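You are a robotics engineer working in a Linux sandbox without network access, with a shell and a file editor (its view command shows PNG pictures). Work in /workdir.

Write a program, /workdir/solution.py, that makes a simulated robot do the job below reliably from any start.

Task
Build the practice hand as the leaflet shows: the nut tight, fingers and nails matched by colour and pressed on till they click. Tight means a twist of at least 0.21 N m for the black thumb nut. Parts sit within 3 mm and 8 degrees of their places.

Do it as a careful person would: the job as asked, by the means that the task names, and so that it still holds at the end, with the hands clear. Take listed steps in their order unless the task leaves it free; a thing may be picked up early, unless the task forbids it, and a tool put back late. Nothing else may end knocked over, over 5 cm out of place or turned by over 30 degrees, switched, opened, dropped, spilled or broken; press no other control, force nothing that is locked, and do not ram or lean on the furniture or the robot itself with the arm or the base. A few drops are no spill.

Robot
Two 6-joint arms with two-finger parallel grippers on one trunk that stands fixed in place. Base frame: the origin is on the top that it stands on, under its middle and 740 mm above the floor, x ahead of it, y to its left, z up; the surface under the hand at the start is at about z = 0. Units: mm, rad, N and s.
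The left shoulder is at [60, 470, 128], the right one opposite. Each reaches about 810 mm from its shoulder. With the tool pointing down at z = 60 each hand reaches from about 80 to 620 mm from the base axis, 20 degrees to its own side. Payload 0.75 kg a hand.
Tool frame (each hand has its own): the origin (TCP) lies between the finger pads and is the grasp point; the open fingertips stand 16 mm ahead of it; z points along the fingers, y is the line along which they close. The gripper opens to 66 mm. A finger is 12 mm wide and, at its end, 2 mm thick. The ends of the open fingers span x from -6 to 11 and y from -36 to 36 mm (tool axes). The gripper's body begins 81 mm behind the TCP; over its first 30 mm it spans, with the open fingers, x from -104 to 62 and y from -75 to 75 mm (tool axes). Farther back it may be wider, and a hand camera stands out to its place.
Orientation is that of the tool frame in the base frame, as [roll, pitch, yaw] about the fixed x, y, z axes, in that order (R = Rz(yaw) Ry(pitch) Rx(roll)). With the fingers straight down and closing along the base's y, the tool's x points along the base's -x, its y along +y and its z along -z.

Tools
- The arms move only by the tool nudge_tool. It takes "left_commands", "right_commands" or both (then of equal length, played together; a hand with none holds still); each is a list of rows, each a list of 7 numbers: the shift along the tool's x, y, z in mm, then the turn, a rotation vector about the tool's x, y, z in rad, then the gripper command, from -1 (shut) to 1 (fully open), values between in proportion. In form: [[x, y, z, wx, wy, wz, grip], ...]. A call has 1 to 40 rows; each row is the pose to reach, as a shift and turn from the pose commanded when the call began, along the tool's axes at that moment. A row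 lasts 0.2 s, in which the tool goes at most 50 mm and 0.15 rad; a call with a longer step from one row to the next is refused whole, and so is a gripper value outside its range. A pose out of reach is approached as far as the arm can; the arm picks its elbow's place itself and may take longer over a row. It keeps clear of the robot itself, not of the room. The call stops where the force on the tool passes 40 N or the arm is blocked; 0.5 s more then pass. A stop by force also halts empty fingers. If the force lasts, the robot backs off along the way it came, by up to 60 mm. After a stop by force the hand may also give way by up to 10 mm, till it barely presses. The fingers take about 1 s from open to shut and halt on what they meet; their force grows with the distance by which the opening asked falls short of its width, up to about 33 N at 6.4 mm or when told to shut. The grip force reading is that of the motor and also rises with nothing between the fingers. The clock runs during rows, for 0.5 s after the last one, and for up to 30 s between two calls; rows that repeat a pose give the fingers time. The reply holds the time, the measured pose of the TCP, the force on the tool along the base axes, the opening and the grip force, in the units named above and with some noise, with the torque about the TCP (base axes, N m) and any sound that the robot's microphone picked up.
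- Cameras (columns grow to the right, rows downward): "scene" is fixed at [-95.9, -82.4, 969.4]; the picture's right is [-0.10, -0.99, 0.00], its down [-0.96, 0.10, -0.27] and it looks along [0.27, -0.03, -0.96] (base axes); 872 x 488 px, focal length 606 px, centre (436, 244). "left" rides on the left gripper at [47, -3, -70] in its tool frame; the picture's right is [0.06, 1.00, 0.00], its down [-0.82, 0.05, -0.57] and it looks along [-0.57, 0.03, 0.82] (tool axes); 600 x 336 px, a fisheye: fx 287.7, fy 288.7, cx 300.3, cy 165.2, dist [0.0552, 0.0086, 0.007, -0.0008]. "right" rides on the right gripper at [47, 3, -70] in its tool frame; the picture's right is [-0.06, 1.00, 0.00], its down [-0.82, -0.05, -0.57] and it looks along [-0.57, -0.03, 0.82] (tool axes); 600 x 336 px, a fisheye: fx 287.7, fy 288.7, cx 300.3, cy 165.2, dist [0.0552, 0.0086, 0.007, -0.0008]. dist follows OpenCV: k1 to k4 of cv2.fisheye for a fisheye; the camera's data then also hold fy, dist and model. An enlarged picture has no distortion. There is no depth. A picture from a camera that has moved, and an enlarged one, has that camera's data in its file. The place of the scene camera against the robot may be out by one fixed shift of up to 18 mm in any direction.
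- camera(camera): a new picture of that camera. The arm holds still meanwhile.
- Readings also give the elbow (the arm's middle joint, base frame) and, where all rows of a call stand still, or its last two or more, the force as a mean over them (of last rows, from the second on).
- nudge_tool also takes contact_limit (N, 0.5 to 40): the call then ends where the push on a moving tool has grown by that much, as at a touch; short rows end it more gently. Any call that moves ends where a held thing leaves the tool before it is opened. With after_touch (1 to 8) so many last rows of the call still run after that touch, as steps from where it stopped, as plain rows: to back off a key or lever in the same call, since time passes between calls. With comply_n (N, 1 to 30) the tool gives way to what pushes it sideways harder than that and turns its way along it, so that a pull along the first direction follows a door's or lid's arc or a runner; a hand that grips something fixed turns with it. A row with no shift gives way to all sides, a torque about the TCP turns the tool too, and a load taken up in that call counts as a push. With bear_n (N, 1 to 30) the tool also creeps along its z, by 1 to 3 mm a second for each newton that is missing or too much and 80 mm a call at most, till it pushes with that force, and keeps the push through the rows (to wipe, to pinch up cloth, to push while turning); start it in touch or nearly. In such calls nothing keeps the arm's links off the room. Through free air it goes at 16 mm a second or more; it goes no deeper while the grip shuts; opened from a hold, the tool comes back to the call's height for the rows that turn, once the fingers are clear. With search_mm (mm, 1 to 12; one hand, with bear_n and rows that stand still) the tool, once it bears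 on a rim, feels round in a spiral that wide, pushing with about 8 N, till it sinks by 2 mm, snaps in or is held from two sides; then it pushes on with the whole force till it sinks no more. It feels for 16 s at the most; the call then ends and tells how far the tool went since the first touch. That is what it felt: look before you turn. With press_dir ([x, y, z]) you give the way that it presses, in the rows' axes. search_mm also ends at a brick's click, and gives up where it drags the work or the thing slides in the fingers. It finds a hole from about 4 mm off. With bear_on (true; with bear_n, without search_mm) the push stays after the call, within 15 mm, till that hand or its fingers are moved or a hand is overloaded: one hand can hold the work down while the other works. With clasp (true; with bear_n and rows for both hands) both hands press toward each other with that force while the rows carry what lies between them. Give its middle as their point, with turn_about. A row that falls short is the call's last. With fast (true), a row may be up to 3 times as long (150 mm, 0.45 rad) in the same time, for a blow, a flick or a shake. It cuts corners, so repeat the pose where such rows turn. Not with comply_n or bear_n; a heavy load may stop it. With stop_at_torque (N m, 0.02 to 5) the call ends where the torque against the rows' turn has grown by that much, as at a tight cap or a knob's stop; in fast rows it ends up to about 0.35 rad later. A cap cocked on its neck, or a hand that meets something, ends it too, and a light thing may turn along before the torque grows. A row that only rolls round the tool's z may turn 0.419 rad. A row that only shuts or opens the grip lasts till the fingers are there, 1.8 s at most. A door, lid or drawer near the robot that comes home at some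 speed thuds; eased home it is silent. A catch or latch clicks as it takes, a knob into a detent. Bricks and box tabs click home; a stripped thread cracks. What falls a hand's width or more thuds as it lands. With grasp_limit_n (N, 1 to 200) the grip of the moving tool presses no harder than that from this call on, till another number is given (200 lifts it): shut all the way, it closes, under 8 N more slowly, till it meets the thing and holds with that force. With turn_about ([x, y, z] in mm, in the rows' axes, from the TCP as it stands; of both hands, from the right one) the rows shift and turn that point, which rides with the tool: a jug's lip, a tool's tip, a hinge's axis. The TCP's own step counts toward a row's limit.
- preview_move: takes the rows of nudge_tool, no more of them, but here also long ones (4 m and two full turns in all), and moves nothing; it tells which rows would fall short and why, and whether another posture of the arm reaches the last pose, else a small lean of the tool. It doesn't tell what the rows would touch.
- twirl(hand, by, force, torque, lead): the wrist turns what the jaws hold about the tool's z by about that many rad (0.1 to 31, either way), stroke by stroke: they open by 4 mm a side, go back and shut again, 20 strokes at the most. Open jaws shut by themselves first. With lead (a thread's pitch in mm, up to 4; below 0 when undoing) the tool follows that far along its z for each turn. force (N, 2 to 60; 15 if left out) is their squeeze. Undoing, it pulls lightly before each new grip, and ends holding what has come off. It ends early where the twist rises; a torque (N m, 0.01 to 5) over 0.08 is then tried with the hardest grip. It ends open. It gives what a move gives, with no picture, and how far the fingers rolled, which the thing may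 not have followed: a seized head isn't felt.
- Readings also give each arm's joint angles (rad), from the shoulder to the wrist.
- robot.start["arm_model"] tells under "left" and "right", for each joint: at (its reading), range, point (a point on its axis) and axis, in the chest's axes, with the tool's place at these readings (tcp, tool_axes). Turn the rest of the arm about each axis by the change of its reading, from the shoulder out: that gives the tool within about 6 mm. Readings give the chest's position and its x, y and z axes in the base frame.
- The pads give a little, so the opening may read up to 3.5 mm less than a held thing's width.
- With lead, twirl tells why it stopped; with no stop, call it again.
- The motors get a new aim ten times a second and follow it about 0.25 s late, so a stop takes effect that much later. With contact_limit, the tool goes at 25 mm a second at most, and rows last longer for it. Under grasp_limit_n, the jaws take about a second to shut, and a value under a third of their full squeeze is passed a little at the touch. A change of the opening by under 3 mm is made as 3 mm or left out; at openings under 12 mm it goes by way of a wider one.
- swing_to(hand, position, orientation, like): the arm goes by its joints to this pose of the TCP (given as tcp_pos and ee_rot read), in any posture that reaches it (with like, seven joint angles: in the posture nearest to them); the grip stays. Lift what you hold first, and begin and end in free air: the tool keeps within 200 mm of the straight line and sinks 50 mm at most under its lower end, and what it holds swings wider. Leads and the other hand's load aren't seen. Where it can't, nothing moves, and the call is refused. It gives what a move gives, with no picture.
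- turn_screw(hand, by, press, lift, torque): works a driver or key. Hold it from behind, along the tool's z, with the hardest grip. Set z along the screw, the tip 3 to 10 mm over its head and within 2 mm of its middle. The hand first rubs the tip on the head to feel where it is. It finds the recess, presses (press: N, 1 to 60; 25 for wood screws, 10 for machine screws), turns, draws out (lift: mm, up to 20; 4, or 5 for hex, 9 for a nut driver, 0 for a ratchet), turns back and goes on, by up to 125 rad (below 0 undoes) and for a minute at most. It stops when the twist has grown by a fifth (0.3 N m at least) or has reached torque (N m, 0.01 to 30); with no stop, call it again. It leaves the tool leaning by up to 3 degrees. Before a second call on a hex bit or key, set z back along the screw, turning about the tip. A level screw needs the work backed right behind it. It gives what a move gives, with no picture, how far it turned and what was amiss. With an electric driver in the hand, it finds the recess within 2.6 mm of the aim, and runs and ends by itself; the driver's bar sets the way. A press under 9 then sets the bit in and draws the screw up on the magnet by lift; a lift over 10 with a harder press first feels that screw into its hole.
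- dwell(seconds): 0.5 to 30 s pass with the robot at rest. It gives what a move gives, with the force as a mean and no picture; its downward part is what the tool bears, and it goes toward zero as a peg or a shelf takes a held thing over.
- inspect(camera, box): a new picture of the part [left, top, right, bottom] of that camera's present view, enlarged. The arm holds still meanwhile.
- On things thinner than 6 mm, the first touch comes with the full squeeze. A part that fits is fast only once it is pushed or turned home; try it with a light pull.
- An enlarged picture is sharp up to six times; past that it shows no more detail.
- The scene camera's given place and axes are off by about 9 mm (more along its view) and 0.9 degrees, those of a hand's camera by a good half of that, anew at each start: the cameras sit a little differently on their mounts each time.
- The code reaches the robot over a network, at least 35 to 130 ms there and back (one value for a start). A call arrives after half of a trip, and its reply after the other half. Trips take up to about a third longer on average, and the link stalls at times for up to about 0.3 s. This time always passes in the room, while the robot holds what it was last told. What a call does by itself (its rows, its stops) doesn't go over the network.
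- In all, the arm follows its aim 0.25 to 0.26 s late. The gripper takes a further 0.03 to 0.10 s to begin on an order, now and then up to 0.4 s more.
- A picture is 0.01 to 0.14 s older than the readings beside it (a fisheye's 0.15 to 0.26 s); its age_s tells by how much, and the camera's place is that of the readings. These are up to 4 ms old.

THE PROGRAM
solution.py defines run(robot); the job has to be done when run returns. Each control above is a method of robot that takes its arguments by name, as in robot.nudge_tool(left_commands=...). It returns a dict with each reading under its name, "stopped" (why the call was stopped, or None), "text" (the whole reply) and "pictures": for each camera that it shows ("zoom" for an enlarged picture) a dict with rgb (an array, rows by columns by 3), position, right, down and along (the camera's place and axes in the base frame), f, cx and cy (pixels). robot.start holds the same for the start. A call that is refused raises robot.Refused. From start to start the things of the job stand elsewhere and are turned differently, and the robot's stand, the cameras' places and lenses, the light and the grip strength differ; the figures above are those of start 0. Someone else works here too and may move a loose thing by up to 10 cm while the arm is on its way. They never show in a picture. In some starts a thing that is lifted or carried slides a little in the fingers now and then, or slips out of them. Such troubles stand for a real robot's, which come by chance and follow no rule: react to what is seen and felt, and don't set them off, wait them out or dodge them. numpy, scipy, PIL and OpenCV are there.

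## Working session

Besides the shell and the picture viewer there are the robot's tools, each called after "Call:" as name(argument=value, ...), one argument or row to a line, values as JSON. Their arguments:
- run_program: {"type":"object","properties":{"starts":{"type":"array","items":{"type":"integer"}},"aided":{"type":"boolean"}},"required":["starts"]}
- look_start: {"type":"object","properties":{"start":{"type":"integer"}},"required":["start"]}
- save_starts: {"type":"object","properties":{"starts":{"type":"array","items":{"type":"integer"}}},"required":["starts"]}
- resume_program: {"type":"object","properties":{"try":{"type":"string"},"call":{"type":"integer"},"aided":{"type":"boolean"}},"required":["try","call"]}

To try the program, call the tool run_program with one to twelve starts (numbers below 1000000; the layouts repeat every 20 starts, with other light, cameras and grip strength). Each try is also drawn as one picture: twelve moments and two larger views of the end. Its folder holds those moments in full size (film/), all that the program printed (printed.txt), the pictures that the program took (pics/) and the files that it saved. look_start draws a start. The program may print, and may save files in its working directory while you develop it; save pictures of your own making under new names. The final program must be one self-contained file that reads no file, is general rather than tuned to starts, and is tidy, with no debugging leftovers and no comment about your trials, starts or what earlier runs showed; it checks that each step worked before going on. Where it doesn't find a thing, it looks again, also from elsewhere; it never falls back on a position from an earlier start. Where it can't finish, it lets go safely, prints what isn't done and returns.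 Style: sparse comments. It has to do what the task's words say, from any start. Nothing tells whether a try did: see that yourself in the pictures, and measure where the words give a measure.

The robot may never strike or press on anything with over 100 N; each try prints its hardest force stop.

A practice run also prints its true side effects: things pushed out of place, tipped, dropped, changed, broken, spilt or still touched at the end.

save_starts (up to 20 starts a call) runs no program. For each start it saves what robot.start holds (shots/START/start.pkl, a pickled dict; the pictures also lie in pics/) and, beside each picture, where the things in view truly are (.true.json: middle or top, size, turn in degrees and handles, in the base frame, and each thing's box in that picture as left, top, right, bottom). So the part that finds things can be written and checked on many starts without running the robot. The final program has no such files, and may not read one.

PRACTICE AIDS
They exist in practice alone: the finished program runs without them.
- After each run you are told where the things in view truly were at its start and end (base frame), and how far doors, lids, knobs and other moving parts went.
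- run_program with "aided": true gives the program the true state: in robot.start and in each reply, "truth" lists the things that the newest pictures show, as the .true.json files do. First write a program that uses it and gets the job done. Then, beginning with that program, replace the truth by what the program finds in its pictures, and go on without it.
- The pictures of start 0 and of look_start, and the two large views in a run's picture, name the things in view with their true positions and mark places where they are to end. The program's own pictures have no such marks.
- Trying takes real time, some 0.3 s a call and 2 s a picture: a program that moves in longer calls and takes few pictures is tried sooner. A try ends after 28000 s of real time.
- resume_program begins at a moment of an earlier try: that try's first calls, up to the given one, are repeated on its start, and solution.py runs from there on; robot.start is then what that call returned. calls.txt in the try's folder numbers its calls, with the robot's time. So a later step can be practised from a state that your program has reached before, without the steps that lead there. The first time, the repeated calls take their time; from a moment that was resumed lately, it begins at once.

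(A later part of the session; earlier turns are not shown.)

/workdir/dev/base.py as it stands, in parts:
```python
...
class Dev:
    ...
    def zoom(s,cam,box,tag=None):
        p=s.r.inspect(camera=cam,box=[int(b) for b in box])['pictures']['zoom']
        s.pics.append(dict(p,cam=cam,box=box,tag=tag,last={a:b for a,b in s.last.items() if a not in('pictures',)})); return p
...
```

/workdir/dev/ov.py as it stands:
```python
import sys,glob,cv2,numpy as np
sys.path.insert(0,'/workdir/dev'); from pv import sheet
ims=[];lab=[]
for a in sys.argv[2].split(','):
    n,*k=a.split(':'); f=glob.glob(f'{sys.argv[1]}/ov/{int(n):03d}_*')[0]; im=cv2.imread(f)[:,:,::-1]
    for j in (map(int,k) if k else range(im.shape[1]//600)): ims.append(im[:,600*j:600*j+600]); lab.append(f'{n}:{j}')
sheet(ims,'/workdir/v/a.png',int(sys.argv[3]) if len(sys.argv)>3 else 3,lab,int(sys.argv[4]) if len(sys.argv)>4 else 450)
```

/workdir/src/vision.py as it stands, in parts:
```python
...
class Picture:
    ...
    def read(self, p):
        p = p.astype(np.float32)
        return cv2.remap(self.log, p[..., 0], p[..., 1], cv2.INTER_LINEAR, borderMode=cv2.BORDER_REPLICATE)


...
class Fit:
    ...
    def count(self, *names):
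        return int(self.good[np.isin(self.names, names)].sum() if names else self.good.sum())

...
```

```bash
cd /workdir/runs; f(){ a=$(grep -n "^== $2" 050_start$1/notes.txt | head -1 | cut -d: -f1); sed -n "$((a+$3)),$((a+$4))p" 050_start$1/notes.txt | grep -v "grip \|sink" | cut -c1-130; }; f 2 green_finger 25 56; echo; f 8 blue_finger 25 48; python3 /workdir/dev/ov.py 050_start2 76:0,79:0,81:0,79:2,81:2,84:2 3 420
```

```text
  settle True 1 [ 0.36 -0.62] [-0.27  0.08 -0.05] [[3, -10, -7, -3, -26, -8], [9, 27, 15, 4, -7, 1]]
  touch [-0.66 -0.24  8.64] 31.5
  settle True 2 [ 0.54 -0.85] [-0.13  0.15  0.1 ] [[3, -12, -6, -3, -27, -8], [8, 24, 17, 4, -8, 1]]
  touch [0.03 0.31 8.5 ] 25.3
    push 5 [211.72  -0.07  56.47] [ -4.8 -14.4  18.4] 16.6
    push 8 [211.76   0.07  55.35] [-1.1 -4.5 29.2] 16.2
    push 11 [211.87   0.06  49.29] [-1.2 -2.6 24.4] 16.2
  ov81 green finger 0.18 d [ 0.28  0.49  1.    0.59 -2.1  -1.22] dot 0/24 slot 14/26 edge 11/91
  ov82 green finger 0.75 d [-1.13 -0.13 14.61  1.47 13.92 -0.34] dot 21/24 slot 17/17 edge 47/72
  ov83 asm 0.90 d [-0.06  1.22  0.51 -0.1  -0.05 -0.06] edge 164/196 post 41/41 top 9/10 tab 85/85 peg 72/76 dot 18/24 slot 23/26
plug False [-2.66  0.75 14.57  0.76 14.04 -0.13]
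  ov84 green finger 0.23 d [ 1.34 -0.1   2.23 -0.13  5.46  0.05] dot 15/24 slot 0/7 edge 6/61
  ov85 green finger 0.92 d [-4.59  0.28 -0.51 -0.22 19.51  2.8 ] edge 35/38
  ov86 asm 0.86 d [-0.28  0.49  0.22 -0.13 -0.08 -0.01] edge 156/173 post 52/52 top 10/10 tab 33/44 peg 41/67 dot 21/24 slot 26/26
  settle True 9 [ 0.34 -1.31] [-0.09  0.16  0.09] [[-2, -30, -12, -2, -6, -2], [2, -6, 5, 6, 7, 4]]
  ov87 green finger 0.74 d [-0.18  0.43  1.88 -0.09  3.17 -0.39] edge 20/27
  ov88 asm 0.40 d [-0.31  0.11  0.4   0.07 -0.18 -0.  ] top 4/8 dot 9/16 edge 11/36
  ov89 asm 0.64 d [ 5.21  1.    2.15  0.2  -0.1   2.16] top 2/13 edge 23/26
  settle True 11 [1.06 0.58] [-0.12  0.38 -0.37] [[-4, -18, -8, -17, -21, -27], [-1, 14, 13, -14, -3, -15]]
  touch [ 0.93 -1.52  9.88] 24.5
  settle True 2 [0.26 0.96] [ 0.16 -0.03  0.13] [[-5, -18, -7, -18, -23, -26], [-2, 15, 15, -14, -4, -14]]
  touch [ 0.06 -0.01 10.43] 24.0
    push 5 [208.21   6.06  50.43] [-0.6  3.3 24.6] 15.5
    push 8 [208.05   6.49  50.02] [-3.6  1.1 28.1] 15.5
    push 11 [208.04   6.5   49.64] [-6.4 -4.3 31.8] 15.5
  ov90 green finger 0.44 d [-0.11 -0.97  2.58  0.77  2.92 -0.85] edge 20/45
  ov91 green finger 0.57 d [ 0.98 -0.01  1.57 -0.77  4.4   0.91] edge 12/21
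  ov92 asm 0.77 d [-1.01 -0.36 -0.67 -0.03  0.04 -0.06] edge 27/35

  settle True 1 [0.22 1.83] [ 0.1  -0.19  0.11] [[-1, -32, -7, -3, -8, -7], [2, 8, 8, 3, 3, 3]]
  touch [ 1.16 -0.49 10.74] 21.2
  settle True 9 [0.62 1.42] [ 0.15 -0.15  0.  ] [[-1, -24, -6, -4, -12, -9], [4, 21, 9, 2, 0, 1]]
  touch [0.92 0.1  9.78] 27.5
  settle True 6 [ 0.69 -0.24] [-0.06 -0.16  0.03] [[0, -23, -6, -5, -11, -5], [4, 22, 9, 0, 1, 4]]
  touch [ 0.94 -0.06  8.47] 25.3
  settle True 3 [ 0.3  -0.32] [-0.27  0.17  0.05] [[0, -23, -6, -4, -14, -7], [5, 22, 10, 1, -1, 3]]
  touch [-1.    0.1   8.91] 28.7
  settle True 3 [ 0.52 -1.07] [-0.02  0.21  0.13] [[0, -24, -7, -6, -13, -6], [4, 20, 8, -1, -1, 3]]
  touch [-0.12  0.17  8.26] 25.0
    push 5 [306.24   7.13  59.43] [-3.6 -6.7 21.2] 18.2
    push 8 [306.39   7.93  58.72] [-1.4 -1.9 20.8] 18.2
    push 11 [306.23   8.12  58.32] [ 5.4  8.8 30.5] 18.2
  ov62 blue finger 0.39 d [-1.35  0.46 -2.41  0.96  7.21 -1.17] dot 4/24 slot 17/26 edge 28/75
  ov63 blue finger 0.84 d [-2.32 -0.02  4.24  0.58 18.12  0.03] dot 20/24 slot 20/20 edge 49/62
  ov64 asm 0.74 d [-0.26  1.42 -0.33  0.24 -0.06  0.07] edge 83/112 post 24/25 top 5/10 pin 6/25 hole 28/28 peg 42/57 tab 29/35 fa
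plug False [-5.25  0.12 15.51 -0.2  17.97  0.11]
  ov65 blue finger 0.33 d [ 1.83  0.02  1.05 -0.27  3.82  0.17] dot 16/24 slot 0/16 edge 16/56
  ov66 blue finger 1.00 d [ 1.5  -0.08 -2.59  0.49 14.81  0.29] edge 36/36
```

View /workdir/v/a.png

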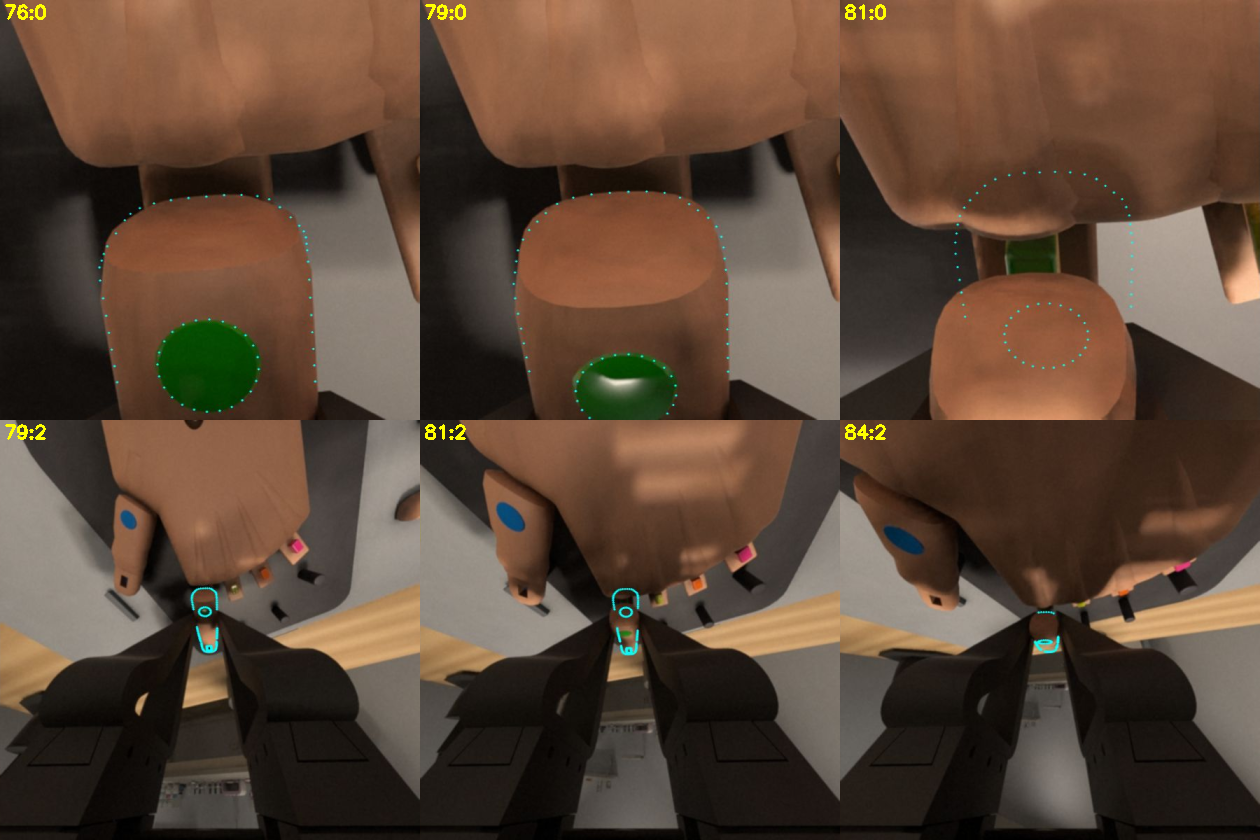

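```bash
cd /workdir/dev; cat > s5.py <<'E'
import pickle,re,numpy as np,ast
np.set_printoptions(precision=1,suppress=True,linewidth=200)
C=[];F=[];H=[]
for s in (0,4,10,18,16,3,5,6):
    t=open(f'../runs/050_start{s}/notes.txt').read()
    S=np.array([ast.literal_eval(m) for m in re.findall(r'settle \w+ \d+ .*?(\[\[.*\]\])',t)]); C.append(S.mean(1))
    L=pickle.load(open(f'../runs/050_start{s}/log.pkl','rb'))
    f=[o[h+'_mean force'][2] if h+'_mean force' in o else o[h+'_force'][2] for n,k,o in L if n=='nudge_tool' for h in('left','right') if len(k.get(h+'_commands',()))==10]
    n=[int(x) for x in re.findall(r'settle \w+ (\d+)',t)]
    print(s,'centre min',C[-1].min(0),'max',C[-1].max(0),'Fz',np.percentile(f,[1,50,95,100]),'tries',np.mean(n).round(1),'false',t.count('settle False'),len(n))
E
python3 s5.py; cd ../runs; echo; grep -E "calibrated|plate" 050_start1/notes.txt | cut -c1-90 | head -8; echo; grep -E "tighten" 050_start*/notes.txt | cut -c1-62;  grep -E "nut \[|tighten" 050_start3/notes.txt | cut -c1-60 | tail -12; echo; grep -E "lower|offset|pink block 0" 050_start5/notes.txt | head -9 | cut -c1-130; grep -E "lower|offset w|picked w|washer 0|STOP" 050_start6/notes.txt | tail -n +3| cut -c1-130 | head -14
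```

```text
0 centre min [ -3.  -34.5 -11.5  -3.   -5.5  -4.5] max [  3.  -11.   -0.5   6.    4.5   4.5] Fz [-1.8  5.1  9.4 16.8] tries 2.3 false 0 62
4 centre min [ -1.5 -35.  -11.   -7.   -3.   -2.5] max [ 4.  -9.  -2.5  5.5  5.   8.5] Fz [ 1.5  5.3  7.4 16.5] tries 2.1 false 0 57
10 centre min [ -2.5 -35.5 -10.5  -2.5  -1.   -4.5] max [  2.5 -11.   -2.    5.    4.5   3.5] Fz [ 1.6  4.8  7.4 12.1] tries 1.9 false 0 58
18 centre min [ -2.  -30.  -13.5  -5.   -4.   -4.5] max [  7.5 -11.   -1.    4.    9.    9.5] Fz [-1.3  5.2  7.  13.5] tries 2.4 false 0 60
16 centre min [ -2.  -33.  -10.5  -2.5  -6.   -1.5] max [ 3.  -9.5  2.5  4.   6.5  5. ] Fz [-4.9  5.6  9.7 19.1] tries 1.9 false 0 52
3 centre min [ -1.5 -36.  -11.5  -2.   -1.5  -3.5] max [  1.  -10.5  -3.5   6.    5.    5.5] Fz [ 1.   4.8  6.3 13.1] tries 2.4 false 0 43
5 centre min [ -0.5 -26.5 -13.5  -1.   -1.5  -2.5] max [  9.  -10.   -4.5   9.5   6.    3. ] Fz [-4.2  4.  13.7 18.1] tries 4.1 false 0 15
6 centre min [ -1.5 -35.5  -8.5  -1.   -1.   -2. ] max [  1.  -14.5  -4.5   3.5   5.    2. ] Fz [-6.1  2.6  6.4  7.2] tries 2.6 false 0 7

plate [345.42 -27.34  -0.     0.     0.    -2.07]
  calibrated left 0.0 [ 0.   -0.59  0.3  -0.85  1.09  1.7 ] [ 42.66  -0.88 -68.75]
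  calibrated left 1.5 [ 0.   -1.29  1.42 -1.17  0.49  0.03] [ 42.67  -0.74 -68.74]
  calibrated left 1.8 [-0.   -0.6   0.51 -1.35  1.63 -0.48] [ 43.75  -0.6  -68.08]
  calibrated left 1.8 [-0.   -0.41  0.33 -1.37  1.68 -0.53] [ 43.82  -0.61 -68.04]
plate [345.38 -27.35   0.     0.     0.    -2.06]
  calibrated left 0.0 [ 0.   -0.64  0.57 -1.28  0.48  1.32] [ 42.58  -0.91 -68.49]
  calibrated left 1.1 [ 0.   -0.28  0.11 -1.39  1.62  0.  ] [ 43.62  -0.56 -67.85]

050_start0/notes.txt:tighten 0.35 friction 0.06000000000000000
050_start10/notes.txt:tighten 0.345 friction 0.08 [ 0.29  0.36
050_start16/notes.txt:tighten 0.37 friction 0.08 [0.34 0.4  0.
050_start18/notes.txt:tighten 0.35 friction 0.0849999999999999
050_start2/notes.txt:tighten 0.33999999999999997 friction 0.06
050_start4/notes.txt:tighten 0.175 friction 0.05 [0.21 0.24 0.
050_start4/notes.txt:tighten 0.375 friction 0.05 [ 0.18  0.21 
050_start7/notes.txt:tighten 0.33999999999999997 friction 0.05
050_start8/notes.txt:tighten 0.325 friction 0.05 [0.21 0.25 0.
  nut [65.38 -0.02  0.19] 27.3 [322.37 -29.18]
  nut [65.71  0.04  0.2 ] 27.6 [322.55 -29.68]
  nut [65.71  0.04  0.21] 26.9 [322.16 -29.59]
  nut [65.74  0.04  0.2 ] 27.3 [322.38 -29.59]
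  nut [65.59  0.03  0.2 ] 27.3 [322.22 -29.41]
  nut [65.72 -0.02  0.19] 27.6 [322.3  -29.59]
  nut [65.84 -0.02  0.19] 27.3 [322.35 -29.33]
  nut [65.63  0.04  0.2 ] 26.9 [322.4  -29.87]
  nut [65.77 -0.01  0.19] 26.9 [322.19 -29.42]
  nut [65.6  -0.02  0.19] 27.6 [322.22 -29.49]
  nut [65.78 -0.06  0.17] 26.9 [322.34 -29.4 ]
  nut [65.68 -0.06  0.16] 26.9 [322.36 -29.44]

  ov2 pink block 0.97 d [-0.41 -0.21 -0.21 -0.07 -0.08  0.09] edge 119/119 hole 50/56
  ov3 pink block 0.94 d [ 0.04  0.02 -0.38  0.38  0.07 -0.02] edge 98/98 hole 47/56
  ov4 pink block 0.93 d [-0.04 -0.03 -0.02 -0.12  0.2  -0.  ] edge 98/98 hole 45/56
  ov6 pink block 0.92 d [ 0.01 -0.01 -0.   -0.03 -0.02  0.02] edge 97/98 hole 44/56
  lower 40.4 [-5.  12.4  5.7]
  ov8 pink block 0.95 d [ 0.02  0.    0.03  0.02 -0.25  0.03] edge 98/98 hole 48/56
  ov10 pink block 0.91 d [-0.02  0.    0.    0.05 -0.11 -0.  ] edge 98/98 hole 42/56
  lower 40.5 [-4.6 13.2  8.8]
  ov12 pink block 0.94 d [ 0.02 -0.    0.05 -0.   -0.28  0.03] edge 98/98 hole 46/56
picked washer width 19.6 tip in part [-2.27  0.01  1.17] tilt 25.0 camera x 0.91
STOP 158 nudge_tool stopped in row 10 (left hand): the held thing left the tool; the commanded pose is now the measured one
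  ov26 washer 0.15 d [ 1.02  0.19 -0.56 -0.08 -0.05 -0.01] edge 1/57 hole 9/9
offset washer False clicked False
```

```bash
cd /workdir/runs; grep -E "nut \[|offset thumb|thumb nut 0|STOP" 050_start3/notes.txt | cut -c1-80 | sed -n 5,22p; echo; a=$(grep -n "lower 40.4" 050_start5/notes.txt | cut -d: -f1); sed -n "$((a-13)),$((a))p" 050_start5/notes.txt | cut -c1-125; grep -E "lower|offset|EXC" 050_start5/notes.txt | cut -c1-90 | sed -n 3,12p; echo;  a=$(grep -n "STOP 158" 050_start6/notes.txt | cut -d: -f1); sed -n "$((a-9)),$((a))p" 050_start6/notes.txt | cut -c1-100
```

```text
  ov43 thumb nut 0.85 d [ 0.   -0.04 -0.09 -0.22  0.22 -0.06] edge 44/47 face 33
  ov45 thumb nut 0.71 d [-0.05  0.01  0.03  0.06  0.39  0.06] edge 41/47 face 31
  ov48 thumb nut 0.87 d [-0.02 -0.1   1.38 -0.43  0.32 -0.07] edge 62/62 face 46
offset thumb nut [-0.06 -0.15  1.38 -0.43  0.32 -0.07] clicked False
  ov50 thumb nut 0.83 d [ 0.75  0.06  3.74  0.13 -0.01  3.07] edge 54/75 face 42
  nut [73.24 -0.09  0.14] 27.3 [321.88 -29.64]
  ov51 thumb nut 0.85 d [  0.36  -0.09  -1.07   0.14  -0.18 -21.47] edge 55/75 f
  nut [72.16 -0.11  0.12] 27.6 [322.19 -29.43]
  ov52 thumb nut 0.84 d [ 0.2  -0.26 -1.91  0.15 -0.22 12.74] edge 56/75 face 42
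  nut [70.25 -0.1   0.13] 26.9 [322.48 -29.58]
  ov53 thumb nut 0.81 d [  0.33   0.3   -0.48   0.17  -0.18 -10.37] edge 49/75 f
  nut [69.78 -0.11  0.12] 28.0 [322.55 -29.14]
  ov54 thumb nut 0.83 d [-0.52 -0.21 -0.93  0.11 -0.07  9.54] edge 54/75 face 43
  nut [68.85 -0.1   0.13] 26.9 [322.2  -29.57]
  ov55 thumb nut 0.80 d [ 0.16 -0.12 -1.04  0.04 -0.08 20.5 ] edge 49/75 face 43
  nut [67.81 -0.08  0.15] 28.0 [322.4  -29.56]
  ov56 thumb nut 0.82 d [ -0.21   0.35  -0.97   0.16  -0.11 -18.93] edge 50/75 f
  nut [66.84 -0.1   0.14] 26.9 [321.99 -29.55]

  lower 40.4 [-10.2  14.8   9.1]
  lower 39.9 [-2.4  7.2  9.5]
  lower 40.1 [-6.1 11.1 10.6]
  lower 40.1 [-6.6 15.6  6.3]
  lower -2.1 [-0.61 -5.46 10.44]
offset pink block [ 0.68 -0.82  3.41 -1.34 -0.01  0.15] clicked False
EXC pick Trouble('the pink block could not be picked up') call 280 tips [array([288.85, -3
EXC pick Trouble('the pink block could not be picked up') call 342 tips [array([287.11, -3
EXC pick Trouble('the pink block could not be picked up') call 409 tips [array([289.3 , -3
EXC pick Trouble('the pink block could not be picked up') call 525 tips [array([290.31, -3

  ov21 washer 1.00 d [-0.26 -0.32  0.29  0.   -0.    0.07] edge 57/57 hole 26/26
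  settle True 2 [0.75 0.72] [-0.33  0.13 -0.07] [[-3, -30, -17, -3, 1, -5], [0, -1, 0, 6, 9, 4]]
    sink [224.37  88.58  19.08] [ 0.8 -3.2  5.2] 36.7
    sink [224.48  88.89  17.89] [ 0.8 -3.2  5.7] 36.7
  descend [1.41 0.53]
  ov22 washer 1.00 d [ 3.79  0.01 -0.24  0.17 -0.25  0.33] edge 40/40 hole 26/26
picked washer width 19.6 tip in part [-2.27  0.01  1.17] tilt 25.0 camera x 0.91
  ov23 washer 1.00 d [ 0.   -0.   -0.07  0.05  0.01  0.18] edge 40/40 hole 26/26
  ov24 asm 0.86 d [ 0.05  0.47 -0.15 -0.04  0.06  0.08] edge 118/152 post 42/42 top 9/20 stud 20/20 
STOP 158 nudge_tool stopped in row 10 (left hand): the held thing left the tool; the commanded pose bash: 52
78: arithmetic syntax error in expression (error token is "78")
```

```bash
cd /workdir/runs; python3 - <<'E'
import cv2,glob,numpy as np,pickle,json
def ov(r,n,k=0):
    im=cv2.imread(glob.glob(f'050_start{r}/ov/{n:03d}_*')[0]); h=im.shape[0]; return cv2.resize(im[:,k*h:(k+1)*h] if im.shape[1]>=(k+1)*h else im[:,:h],(380,380),interpolation=cv2.INTER_AREA)
def pic(f): return cv2.resize(cv2.imread(f),(380,380),interpolation=cv2.INTER_AREA)
P=sorted(glob.glob('050_start1/pics/*zoom.png')); R=[f for f in P if json.load(open(f[:-3]+'json'))['position'][1]<0 and json.load(open(f[:-3]+'json'))['position'][2]<500]
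s16=sorted(glob.glob('050_start16/pics/*zoom.png')); s16=[f for f in s16 if json.load(open(f[:-3]+'json'))['position'][2]>500][4]
im=cv2.imread(s16); 
ims=[ov(6,26),ov(5,8),pic(R[0]),cv2.resize(im[:,-488:],(380,380))]
cv2.imwrite('/workdir/v/a.png',np.hstack(ims))
E
```

```text
(no output)
```

View /workdir/v/a.png

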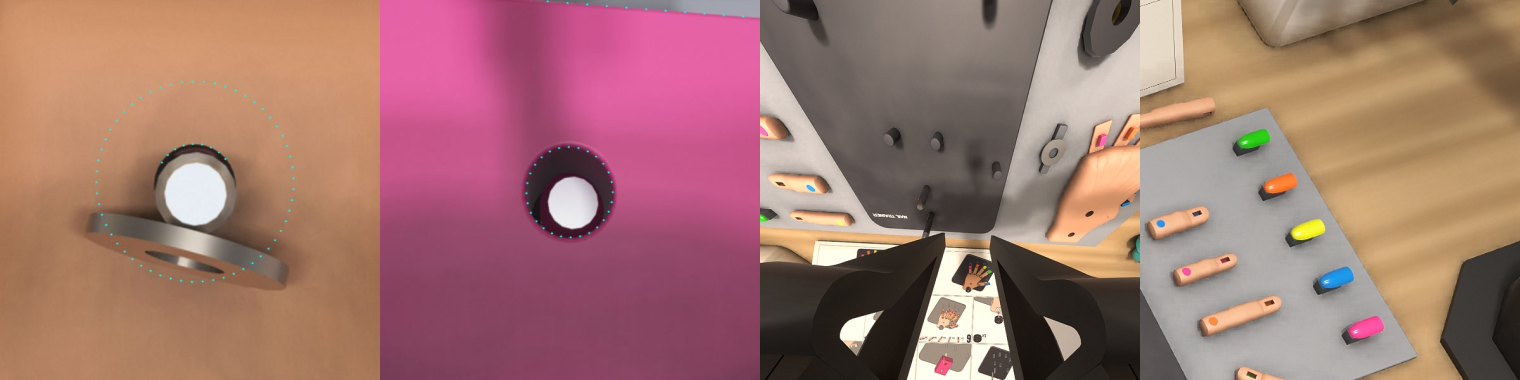

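```bash
cd /workdir/runs; grep -E "EXC|left the tool|^==|picked" 050_start7/notes.txt | sed -n 10,26p | cut -c1-150; echo; a=$(grep -n "lower 40.4" 050_start5/notes.txt | head -1| cut -d: -f1); sed -n "$((a-12)),$((a))p" 050_start5/notes.txt | cut -c1-110; grep -E "asm" 050_start5/notes.txt | sed -n 1,4p | cut -c1-120; grep -E "calibrated" 050_start5/notes.txt | sed -n 4p;  grep -E "calibrated" 050_start3/notes.txt | sed -n 8p; grep -B2 "ov50 thumb" 050_start3/notes.txt | cut -c1-150
```

```text
== blue_finger call 324 cpu 29
picked blue finger width 18.3 tip in part [12.04  0.04  7.36] tilt 0.4 camera x -1.0
== green_finger call 397 cpu 41
picked green finger width 16.5 tip in part [12.08 -0.01  8.7 ] tilt 4.0 camera x -1.0
== yellow_finger call 496 cpu 55
STOP 512 nudge_tool stopped in row 5 (right hand): the held thing left the tool; the commanded pose is now the measured one
EXC pick Slip('the yellow finger slipped out') call 512 tips [array([305.15, 420.85, 232.8 ]), array([ 328.36, -184.32,   41.32])]
picked yellow finger width 16.9 tip in part [12.62  0.07  7.39] tilt 0.3 camera x -1.0
== orange_finger call 578 cpu 70
STOP 595 nudge_tool stopped in row 5 (right hand): the held thing left the tool; the commanded pose is now the measured one
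EXC pick Slip('the orange finger slipped out') call 595 tips [array([305.15, 420.85, 232.8 ]), array([ 174.9 , -181.48,   44.23])]
picked orange finger width 16.1 tip in part [10.71  0.02  7.71] tilt 0.7 camera x -1.0
EXC insert Trouble('the orange finger has shifted in the jaws') call 986 tips [array([305.15, 420.85, 232.8 ]), array([ 455.55, -324.8 ,  146.31])]
picked orange finger width 15.8 tip in part [ 7.41 -0.01 12.97] tilt 1.8 camera x -1.0
== pink_finger call 1223 cpu 168
EXC pick Trouble('the pink finger could not be picked up') call 1309 tips [array([305.15, 420.85, 232.8 ]), array([ 349.05, -461.41,   26.92])]
EXC pick Trouble('the pink finger was not found') call 1405 tips [array([305.15, 420.85, 232.8 ]), array([272.8 ,   0.7 ,  98.19])]

  ov7 asm 0.92 d [ 0.19  0.09 -0.01 -0.11 -0.03  0.02] edge 93/93 top 33/42 post 81/81 stud 4/14
  settle True 1 [ 0.21 -0.72] [ 0.05 -0.   -0.08] [[-2, -36, -15, -1, -1, -3], [1, -17, -3, 7, 7, 4]]
    sink [287.19 -34.17  85.34] [ 1.67 -5.07  3.49] 45.1
    sink [287.25 -34.88  82.73] [ 0.02 -1.37  3.28] 45.1
    sink [286.99 -34.3   76.17] [ 0.36 -2.65  3.47] 45.1
    sink [287.04 -34.64  70.95] [ 0.22 -1.87  3.55] 45.1
    sink [287.32 -35.16  67.86] [-0.6  -3.66  7.05] 45.1
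    sink [287.37 -35.15  67.68] [-1.12 -8.6  13.17] 45.1
    sink [287.38 -35.17  67.72] [-1.74 -6.83 15.68] 45.1
    sink [287.39 -35.24  67.62] [-1.1 -9.9 14.9] 45.1
    sink [287.74 -34.62  67.8 ] [-5.9 12.2  6.7] 45.1
    sink [287.72 -34.25  67.81] [-5.  12.4  5.7] 45.1
  lower 40.4 [-5.  12.4  5.7]
  ov5 asm 0.97 d [ 0.85  1.   -1.05  0.25 -0.1   0.13] edge 94/94 post 81/81 top 34/40 stud 20/20
  ov7 asm 0.92 d [ 0.19  0.09 -0.01 -0.11 -0.03  0.02] edge 93/93 top 33/42 post 81/81 stud 4/14
  ov9 asm 0.95 d [-0.03 -0.11  0.11  0.09 -0.03 -0.03] edge 96/96 post 82/85 top 45/54 stud 31/31
  ov11 asm 0.94 d [ 0.09  0.22 -0.15 -0.01  0.02  0.02] edge 93/93 post 99/107 top 49/60 stud 31/31 pin 10/10
  calibrated left 2.3 [-0.   -0.33 -0.37 -2.02 -3.44  3.41] [ 44.49  -1.01 -65.19]
  calibrated right 1.9 [-0.    0.31 -0.68  0.92 -0.38 -2.29] [ 39.45   4.6  -63.29]
== screw call 253 cpu 29
  ov49 asm 0.70 d [-0.92 -1.12 -4.06  0.29 -0.22  0.05] edge 236/382 post 70/70 top 17/30 pin 5/25 hole 53/54 peg 59/63 tab 17/50 face 45/46
  ov50 thumb nut 0.83 d [ 0.75  0.06  3.74  0.13 -0.01  3.07] edge 54/75 face 42/46 hole 26/26
```

```bash
cd /workdir/src; wc -l *.py; cat mk.sh final.sh; ls /workdir/runs | tail -30
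```

```text
   253 arm.py
   239 arm_v2.py
   243 arm_v3.py
   113 dbg.py
   136 find.py
   115 geo.py
   540 job.py
   343 job_old.py
   474 job_v2.py
   508 job_v3.py
     2 lib.py
   149 parts.py
    30 t_all.py
    28 t_blk.py
    10 t_cal.py
    11 t_fin.py
    19 t_id.py
    17 t_id2.py
    26 t_id3.py
    19 t_ins.py
     4 t_nail.py
     1 t_none.py
    10 t_nut.py
    13 t_nut2.py
    28 t_palm.py
     9 t_palm2.py
    18 t_peg.py
    20 t_prs.py
    20 t_pv.py
    18 t_tip.py
   320 vision.py
  3736 total
#!/bin/bash
cd /workdir/src; cat geo.py vision.py parts.py arm.py find.py job.py dbg.py "$1" > ../solution.py; python3 -m py_compile ../solution.py
#!/bin/bash
cd /workdir/src; cat geo.py vision.py parts.py arm.py find.py job.py > ../solution.py; python3 -m py_compile ../solution.py
035_start9
036_start9
037_start9
038_start9
039_start9
040_start9
041_start9
042_start9
043_start9
044_start9
045_start9
046_start9
047_start9
048_start1
048_start2
048_start5
048_start7
049_start5
050_start0
050_start1
050_start10
050_start16
050_start18
050_start2
050_start3
050_start4
050_start5
050_start6
050_start7
050_start8
```

```bash
cd /workdir/src; cat geo.py arm.py
```

```text
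import re

import cv2
import numpy as np
from scipy.optimize import least_squares
from scipy.spatial import ConvexHull
from scipy.spatial.transform import Rotation as Rot

# ---------------------------------------------------------------- geometry

DEG = np.pi / 180


def rotv(v):
    return Rot.from_rotvec(v).as_matrix()


def logr(R):
    return Rot.from_matrix(R).as_rotvec()


def rx(a):
    return rotv([a, 0, 0])


def ry(a):
    return rotv([0, a, 0])


def rz(a):
    return rotv([0, 0, a])


def pose(R=np.eye(3), p=(0, 0, 0)):
    T = np.eye(4)
    T[:3, :3], T[:3, 3] = R, p
    return T


def shift(x=0., y=0., z=0.):
    return pose(p=(x, y, z))


def flat(x, y, z, yaw=0.):
    return pose(rz(yaw), (x, y, z))


def spun(degrees):
    return pose(rz(degrees * DEG))


def inv(T):
    return pose(T[:3, :3].T, -T[:3, :3].T @ T[:3, 3])


def apply(T, P):
    return np.asarray(P, float) @ T[:3, :3].T + T[:3, 3]


def twist(v):
    return pose(rotv(v[3:]), v[:3])


def untwist(T):
    return np.r_[T[:3, 3], logr(T[:3, :3])]


def yaw_of(T):
    return np.arctan2(T[1, 0] - T[0, 1], T[0, 0] + T[1, 1])


def tilt_of(T):
    return np.arccos(np.clip(T[2, 2], -1, 1))


def wrap(a):
    return (a + np.pi) % (2 * np.pi) - np.pi


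def norm(v):
    return float(np.linalg.norm(v))


def unit(v):
    v = np.asarray(v, float)
    return v / np.maximum(np.linalg.norm(v, axis=-1, keepdims=True), 1e-12)


def ring(x, y, z, r, n=24, phase=0.):
    a = phase + np.arange(n) * 2 * np.pi / n
    return np.c_[x + r * np.cos(a), y + r * np.sin(a), np.full(n, z)]


def rect(x, y, z, length, width, r=0., n=4):
    out = []
    for k, (sx, sy) in enumerate(((1, 1), (-1, 1), (-1, -1), (1, -1))):
        for a in (k + np.linspace(0, 1, n + 1 if r else 1)) * np.pi / 2:
            out.append([x + sx * (length / 2 - r) + r * np.cos(a), y + sy * (width / 2 - r) + r * np.sin(a), z])
    return np.array(out)


def prism(outline, z):
    return np.vstack([outline, np.c_[outline[:, :2], np.full(len(outline), z)]])


def section(x, width, z0, z1, power, y=0.):
    a = (np.arange(20) + .5) * np.pi / 10
    c, s = (np.sign(v) * np.abs(v) ** power for v in (np.cos(a), np.sin(a)))
    return np.c_[np.full(20, x), y + width / 2 * c, (z0 + z1) / 2 + (z1 - z0) / 2 * s]


def turned(R, about):
    return pose(R, np.asarray(about, float) - R @ about)


# ---------------------------------------------------------------- the arms

DOWN = pose(np.diag([-1., 1, -1]))
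TIP, PAD_END, PAD_HALF = np.array([2.8, 0, 16]), 2.4, 5.5
UPPER, FORE, HAND, CROOK = np.hypot(60, 300), 300, 200, np.arctan2(60, 300)
LOW = np.array([-3.0, -1.75, .45, -1.5, .15, -3.0])
HIGH = np.array([3.0, 1.19, 3.05, 1.5, 2.17, 3.0])
PLAY, STIFFNESS = np.array([5, 30, 15, 6, 12, 8]) / 1000, np.repeat([290e3, 36e3], 3)


class Trouble(Exception):
    pass


class Slip(Trouble):
    pass


def forward(q):
    """The tool's pose from the shoulder."""
    return (pose(rz(q[0]) @ ry(q[1])) @ pose(ry(q[2]), (60, 0, 300)) @ shift(z=FORE)
            @ pose(rz(q[3]) @ ry(q[4]) @ rz(q[5])) @ shift(z=HAND))


def inverse(T):
    x, y, z = T[:3, 3] - HAND * T[:3, 2]
    bend = np.arccos(np.clip((x * x + y * y + z * z - UPPER ** 2 - FORE ** 2) / (2 * UPPER * FORE), -1, 1))
    waist, elbow = np.arctan2(y, x), bend + CROOK
    shoulder = np.arctan2(np.hypot(x, y), z) - np.arctan2(FORE * np.sin(bend), UPPER + FORE * np.cos(bend)) - CROOK
    M = (rz(waist) @ ry(shoulder + elbow)).T @ T[:3, :3]
    return np.array([waist, shoulder, elbow, np.arctan2(M[1, 2], M[0, 2]), np.arccos(np.clip(M[2, 2], -1, 1)),
                     np.arctan2(M[2, 1], -M[2, 0])])


def down(x, y, z, yaw=0., lean=0.):
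    """Tool pose with the fingertips at x, y, z; at yaw 0 the camera is on the -x side, and lean lowers it."""
    return flat(x, y, z, yaw) @ pose(ry(-lean)) @ DOWN @ shift(*-TIP)


def overhang(lean):
    """How far the pads' lowest corner lies below the fingertips."""
    return PAD_END * np.cos(lean) + PAD_HALF * abs(np.sin(lean))


class Arm:
    """q: motor angles as read; aim: as commanded. base, offset and mount turn them into true poses.
    load is the part in the jaws, and held its pose in the tool's frame."""

    def __init__(self, robot, name):
        self.robot, self.name, self.side = robot, name, 1 if name == "left" else -1
        self.shoulder = shift(60, 470 * self.side, 128)
        self.lens = robot.start["pictures"][name]
        self.given_mount = pose(ry(-35.08 * DEG) @ rz(np.pi / 2), (47, -2.7 * self.side, -70))
        self.given_mount[:3, :3] = rz(-3.425 * DEG * self.side) @ self.given_mount[:3, :3]
        self.base, self.offset, self.mount = self.shoulder, np.zeros(6), self.given_mount
        self.slack = np.array([[-2.5, -34, -15, -3, -4, -4], [2.5, -4, 0, 3, 8, 4]]) / 1000
        self.clicked, self.load, self.held = False, None, None
        self.take(robot.start)
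        self.aim, self.goal, self.lead, self.adrift = self.q, self.q, np.zeros(6), True
        self.grip, self.squeeze = 1., 200

    def take(self, reply):
        R = Rot.from_euler("xyz", reply[self.name + "_ee_rot"]).as_matrix()
        self.q = inverse(inv(self.shoulder) @ pose(R, reply[self.name + "_tcp_pos"]))
        self.width = reply[self.name + "_width"]
        self.force = np.array(reply.get(self.name + "_mean force", reply[self.name + "_force"]))
        self.torque = np.array(reply[self.name + "_torque"])
        for sound in re.findall(r"\b(snap|click|pop)", " ".join(re.findall(r"heard:.*", reply["text"]))):
            self.clicked = sound != "pop"
        return reply

    def pose_at(self, q):
        return self.base @ forward(q + self.offset)

    @property
    def tool(self):
        return self.pose_at(self.q)

    @property
    def tip(self):
        return apply(self.tool, TIP)

    def solve(self, T):
        """The motor angles for T, or for the nearest pose where T is too far away."""
        T = inv(self.base) @ T
        wrist = apply(T, (0, 0, -HAND))
        reach = norm(apply(forward(LOW + self.offset), (0, 0, -HAND)))
        q = inverse(shift(*wrist * min(reach / norm(wrist) - 1, 0)) @ T) - self.offset
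        q[5] = wrap(q[5])
        if min(abs(q[5]), abs(self.q[5])) > 2.93:
            q[5] = self.q[5] + wrap(q[5] - self.q[5])
        return np.clip(q, LOW - .01, HIGH + .01)

    def margin(self, T, roll=0.):
        """How far (rad) the joints stay from their limits at this pose, if the roll may be that far off."""
        q = inverse(inv(self.base) @ T) - self.offset
        q[5] = max(abs(wrap(q[5])) - roll, 0)
        return min(np.minimum(q - LOW, HIGH - q).min(), q[2] + self.offset[2] - LOW[2])

    def rows(self, path):
        back, turn, rows = inv(forward(self.aim)), np.zeros(3), []
        for q in path:
            step = untwist(back @ forward(q))
            turn = min((step[3:] - k * 2 * np.pi * unit(step[3:]) for k in (0, 1)), key=lambda v: norm(v - turn))
            rows.append(np.r_[step[:3], turn, self.grip].tolist())
        return {self.name + "_commands": rows}

    def fits(self, T):
        """Whether the arm stays clear of the robot's own body at and round T."""
        path = [*np.linspace(self.aim, self.solve(shift(z=90) @ T), 9), *(self.solve(shift(*d) @ T) for d in ring(0, 0, -3, 6, 4))]
        return "body" not in self.robot.preview_move(**self.rows(path))["text"]

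    def send(self, path, **options):
        """One call through these motor angles; tells whether it went all the way."""
        reply = self.take(self.robot.nudge_tool(**self.rows(path), **options))
        self.aim, short = np.array(path[-1]), bool(reply["stopped"]) or "out of reach" in reply["text"]
        if short:
            self.aim, self.adrift = self.q + self.slack.mean(0), True
        if self.load and (self.width < self.load.width - 6 or "left the tool" in (reply["stopped"] or "")):
            part, self.load = self.load, None
            raise Slip(f"the {part.name} slipped out")
        return not short

    def resync(self):
        """After a stop the commanded pose is unknown; a swing to where the tool is sets it anew."""
        if self.adrift:
            aim = np.clip(self.q + self.slack.mean(0), -3.04, 3.04)
            T = self.shoulder @ forward(aim)
            like = np.insert(aim * ([-1, 1, 1, -1, 1, -1] if self.side > 0 else 1), 2, 0)
            try:
                self.take(self.robot.swing_to(hand=self.name, position=T[:3, 3].tolist(), like=like.tolist(),
                                              orientation=Rot.from_matrix(T[:3, :3]).as_euler("xyz").tolist()))
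                self.aim, self.adrift = aim, False
            except self.robot.Refused:
                pass

    def line(self, start, T, speed):
        """Motor angles, a row each, that take the fingertips straight to T; the roll stays within its range."""
        A, goal = self.pose_at(start), self.solve(T)
        a, b = apply(A, TIP), apply(T, TIP)
        n = int(1.5 * max(norm(b - a) / speed, np.abs(goal - start).max() / .09, norm(logr(A[:3, :3].T @ T[:3, :3])) / .11)) + 1
        path = []
        for s in np.arange(1, n) / n:
            s = s * s * (3 - 2 * s)
            z = unit(A[:3, 2] * (1 - s) + T[:3, 2] * s)
            x = unit(np.cross([0, 1, .01], z))
            q = self.solve(pose(np.c_[x, np.cross(z, x), z], a * (1 - s) + b * s - TIP[2] * z))
            path.append(np.r_[q[:5], start[5] * (1 - s) + goal[5] * s])
        return path + [goal]

    def play(self, path):
        rows, last = [], self.aim
        for q in path:
            step = untwist(inv(forward(last)) @ forward(q))
            n = int(max(norm(step[:3]) / 42, norm(step[3:]) / .13)) + 1
            rows += [last + (q - last) * k / n for k in range(1, n + 1)]
            last = q
        return all(self.send(rows[k:k + 40]) for k in range(0, len(rows), 40))

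    def move(self, *poses, speed=36., free=True):
        """Through the poses; each joint's command runs ahead by its friction, which moves in free air measure."""
        path = [self.q]
        for T in poses:
            path += self.line(path[-1], T, speed)
        path = np.array(path)
        lag, aims = np.clip(self.aim - self.q, *self.slack), []
        for step, q in zip(np.diff(path, axis=0), path[1:]):
            lag = np.clip(lag + 2 * step, *self.slack)
            aims.append(q + lag)
        if self.play(aims + aims[-1:]) and free and not self.adrift:
            late = path[-1] - path[max(len(path) - 5, 0)]
            self.learn(np.where(np.abs(late) > .02, np.sign(late), 0))

    def learn(self, way):
        surprise = np.clip(self.aim - self.q - np.where(way > 0, self.slack[1], self.slack[0]), -PLAY, PLAY) * np.abs(way)
        self.slack = self.slack + surprise * np.where([way < 0, way > 0], .5, .3)
        width = np.clip(self.slack[1] - self.slack[0], .6 * PLAY, 1.6 * PLAY)
        self.slack = np.where(way > 0, [self.slack[1] - width, self.slack[1]], [self.slack[0], self.slack[0] + width])

    def miss(self, T, point=TIP):
        """How far a point of the tool is beside its place at T, and how far above it."""
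        e = apply(self.tool, point) - apply(T, point)
        return norm(e[:2]), e[2]

    def settle(self, T, point=TIP, within=1., tries=12):
        """The joints move in jerks, so the tool comes down on T again and again until it stands well."""
        goal = self.goal = self.solve(T)
        back = self.solve(shift(z=12) @ T) - goal
        way, still = np.where(back < 0, 1, -1), np.abs(back) < [.006, 0, 0, .006, 0, .006]
        back -= .003 * way
        for k in range(tries):
            near, far = np.where(way > 0, self.slack[::-1], self.slack)
            path = [goal + back + lag for lag in (far, far, (near + far) / 2)]
            self.lead = near
            if not self.play(path + [goal + near + back * s for s in (1, .8, .6, .4, .2, 0, 0)]):
                return False
            self.learn(way)
            self.lead = np.where(still, self.q - goal + self.slack.mean(0), near)
            side, height = self.miss(T, point)
            if side < within * (1 + k / 8) and abs(height) < 2.5 and norm(logr(T[:3, :3].T @ self.tool[:3, :3])) < .7 * DEG:
                return True
        return False

    def sink(self, *poses, speed=2.5):
        """Goes on from where it settled, with the same lead in each joint."""
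        path = [self.goal]
        for T in poses:
            change = self.solve(T) - path[-1]
            n = int(max(norm(apply(T, TIP) - apply(self.pose_at(path[-1]), TIP)) / speed, np.abs(change).max() / .03)) + 1
            path += [path[-1] + change * k / n for k in range(1, n + 1)]
        self.goal = path[-1]
        return self.play([q + self.lead for q in path[1:] + path[-1:]])

    def creep(self, depth):
        return self.sink(shift(z=-depth) @ self.pose_at(self.goal), speed=1.5)

    def push(self, force, wobble=0.):
        """Bears straight down on what it touches: each joint's command leads by what that force bends it.
        With wobble, the wrist circles by so many rad meanwhile."""
        lever = np.array([apply(self.pose_at(self.q + d), TIP)[2] - self.tip[2] for d in np.eye(6) * 1e-4]) * 1e4
        T = self.pose_at(self.goal)
        self.goal = self.solve(shift(z=self.tip[2] - apply(T, TIP)[2]) @ T)
        aim = self.goal + self.lead - force * lever / STIFFNESS
        circle = [aim + np.r_[0, 0, 0, d] for d in ring(0, 0, 0, wobble, 8)] if wobble else []
        return self.play([(self.aim + aim) / 2, *circle, aim, aim])

    def lift(self, height, speed=36.):
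        self.move(shift(z=height) @ self.tool, speed=speed, free=False)

    def rest(self):
        """Takes the lead out of the command, so that friction holds every joint where it is."""
        self.play([self.q + self.slack.mean(0)] * 2)

    def roll(self, angle, step, drop=0., **options):
        """Turns the wrist to a joint angle, going drop mm down on the way."""
        goal = self.solve(shift(z=-drop) @ self.pose_at(self.aim)) if drop else self.aim
        path = np.linspace(self.aim, np.r_[goal[:5], angle], int(abs(angle - self.aim[5]) / step) + 2)[1:]
        return all(self.send(path[k:k + 40], **options) for k in range(0, len(path), 40))

    def jaws_to(self, width, squeeze=None):
        self.grip = float(np.clip(width / 33 - 1, -1, 1))
        options = {} if squeeze in (None, self.squeeze) else {"grasp_limit_n": squeeze}
        self.squeeze = squeeze or self.squeeze
        self.send([self.aim] * 3, **options)

    def look(self, *regions, wide=False):
        """An enlarged picture for each set of points; q follows what the picture's own reading says."""
        boxes = [fisheye_box(self.lens, apply(inv(self.tool @ self.mount), P)) for P in regions] + [[0, 0, 600, 336]] * wide
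        shots = [self.robot.inspect(camera=self.name, box=box)["pictures"]["zoom"] for box in boxes]
        self.q = inverse(inv(self.shoulder) @ camera_pose(shots[0]) @ inv(self.given_mount))
        return View([Picture(p) for p in shots], self.tool @ self.mount, [(jaws(self.width, None), self.tool)])
```

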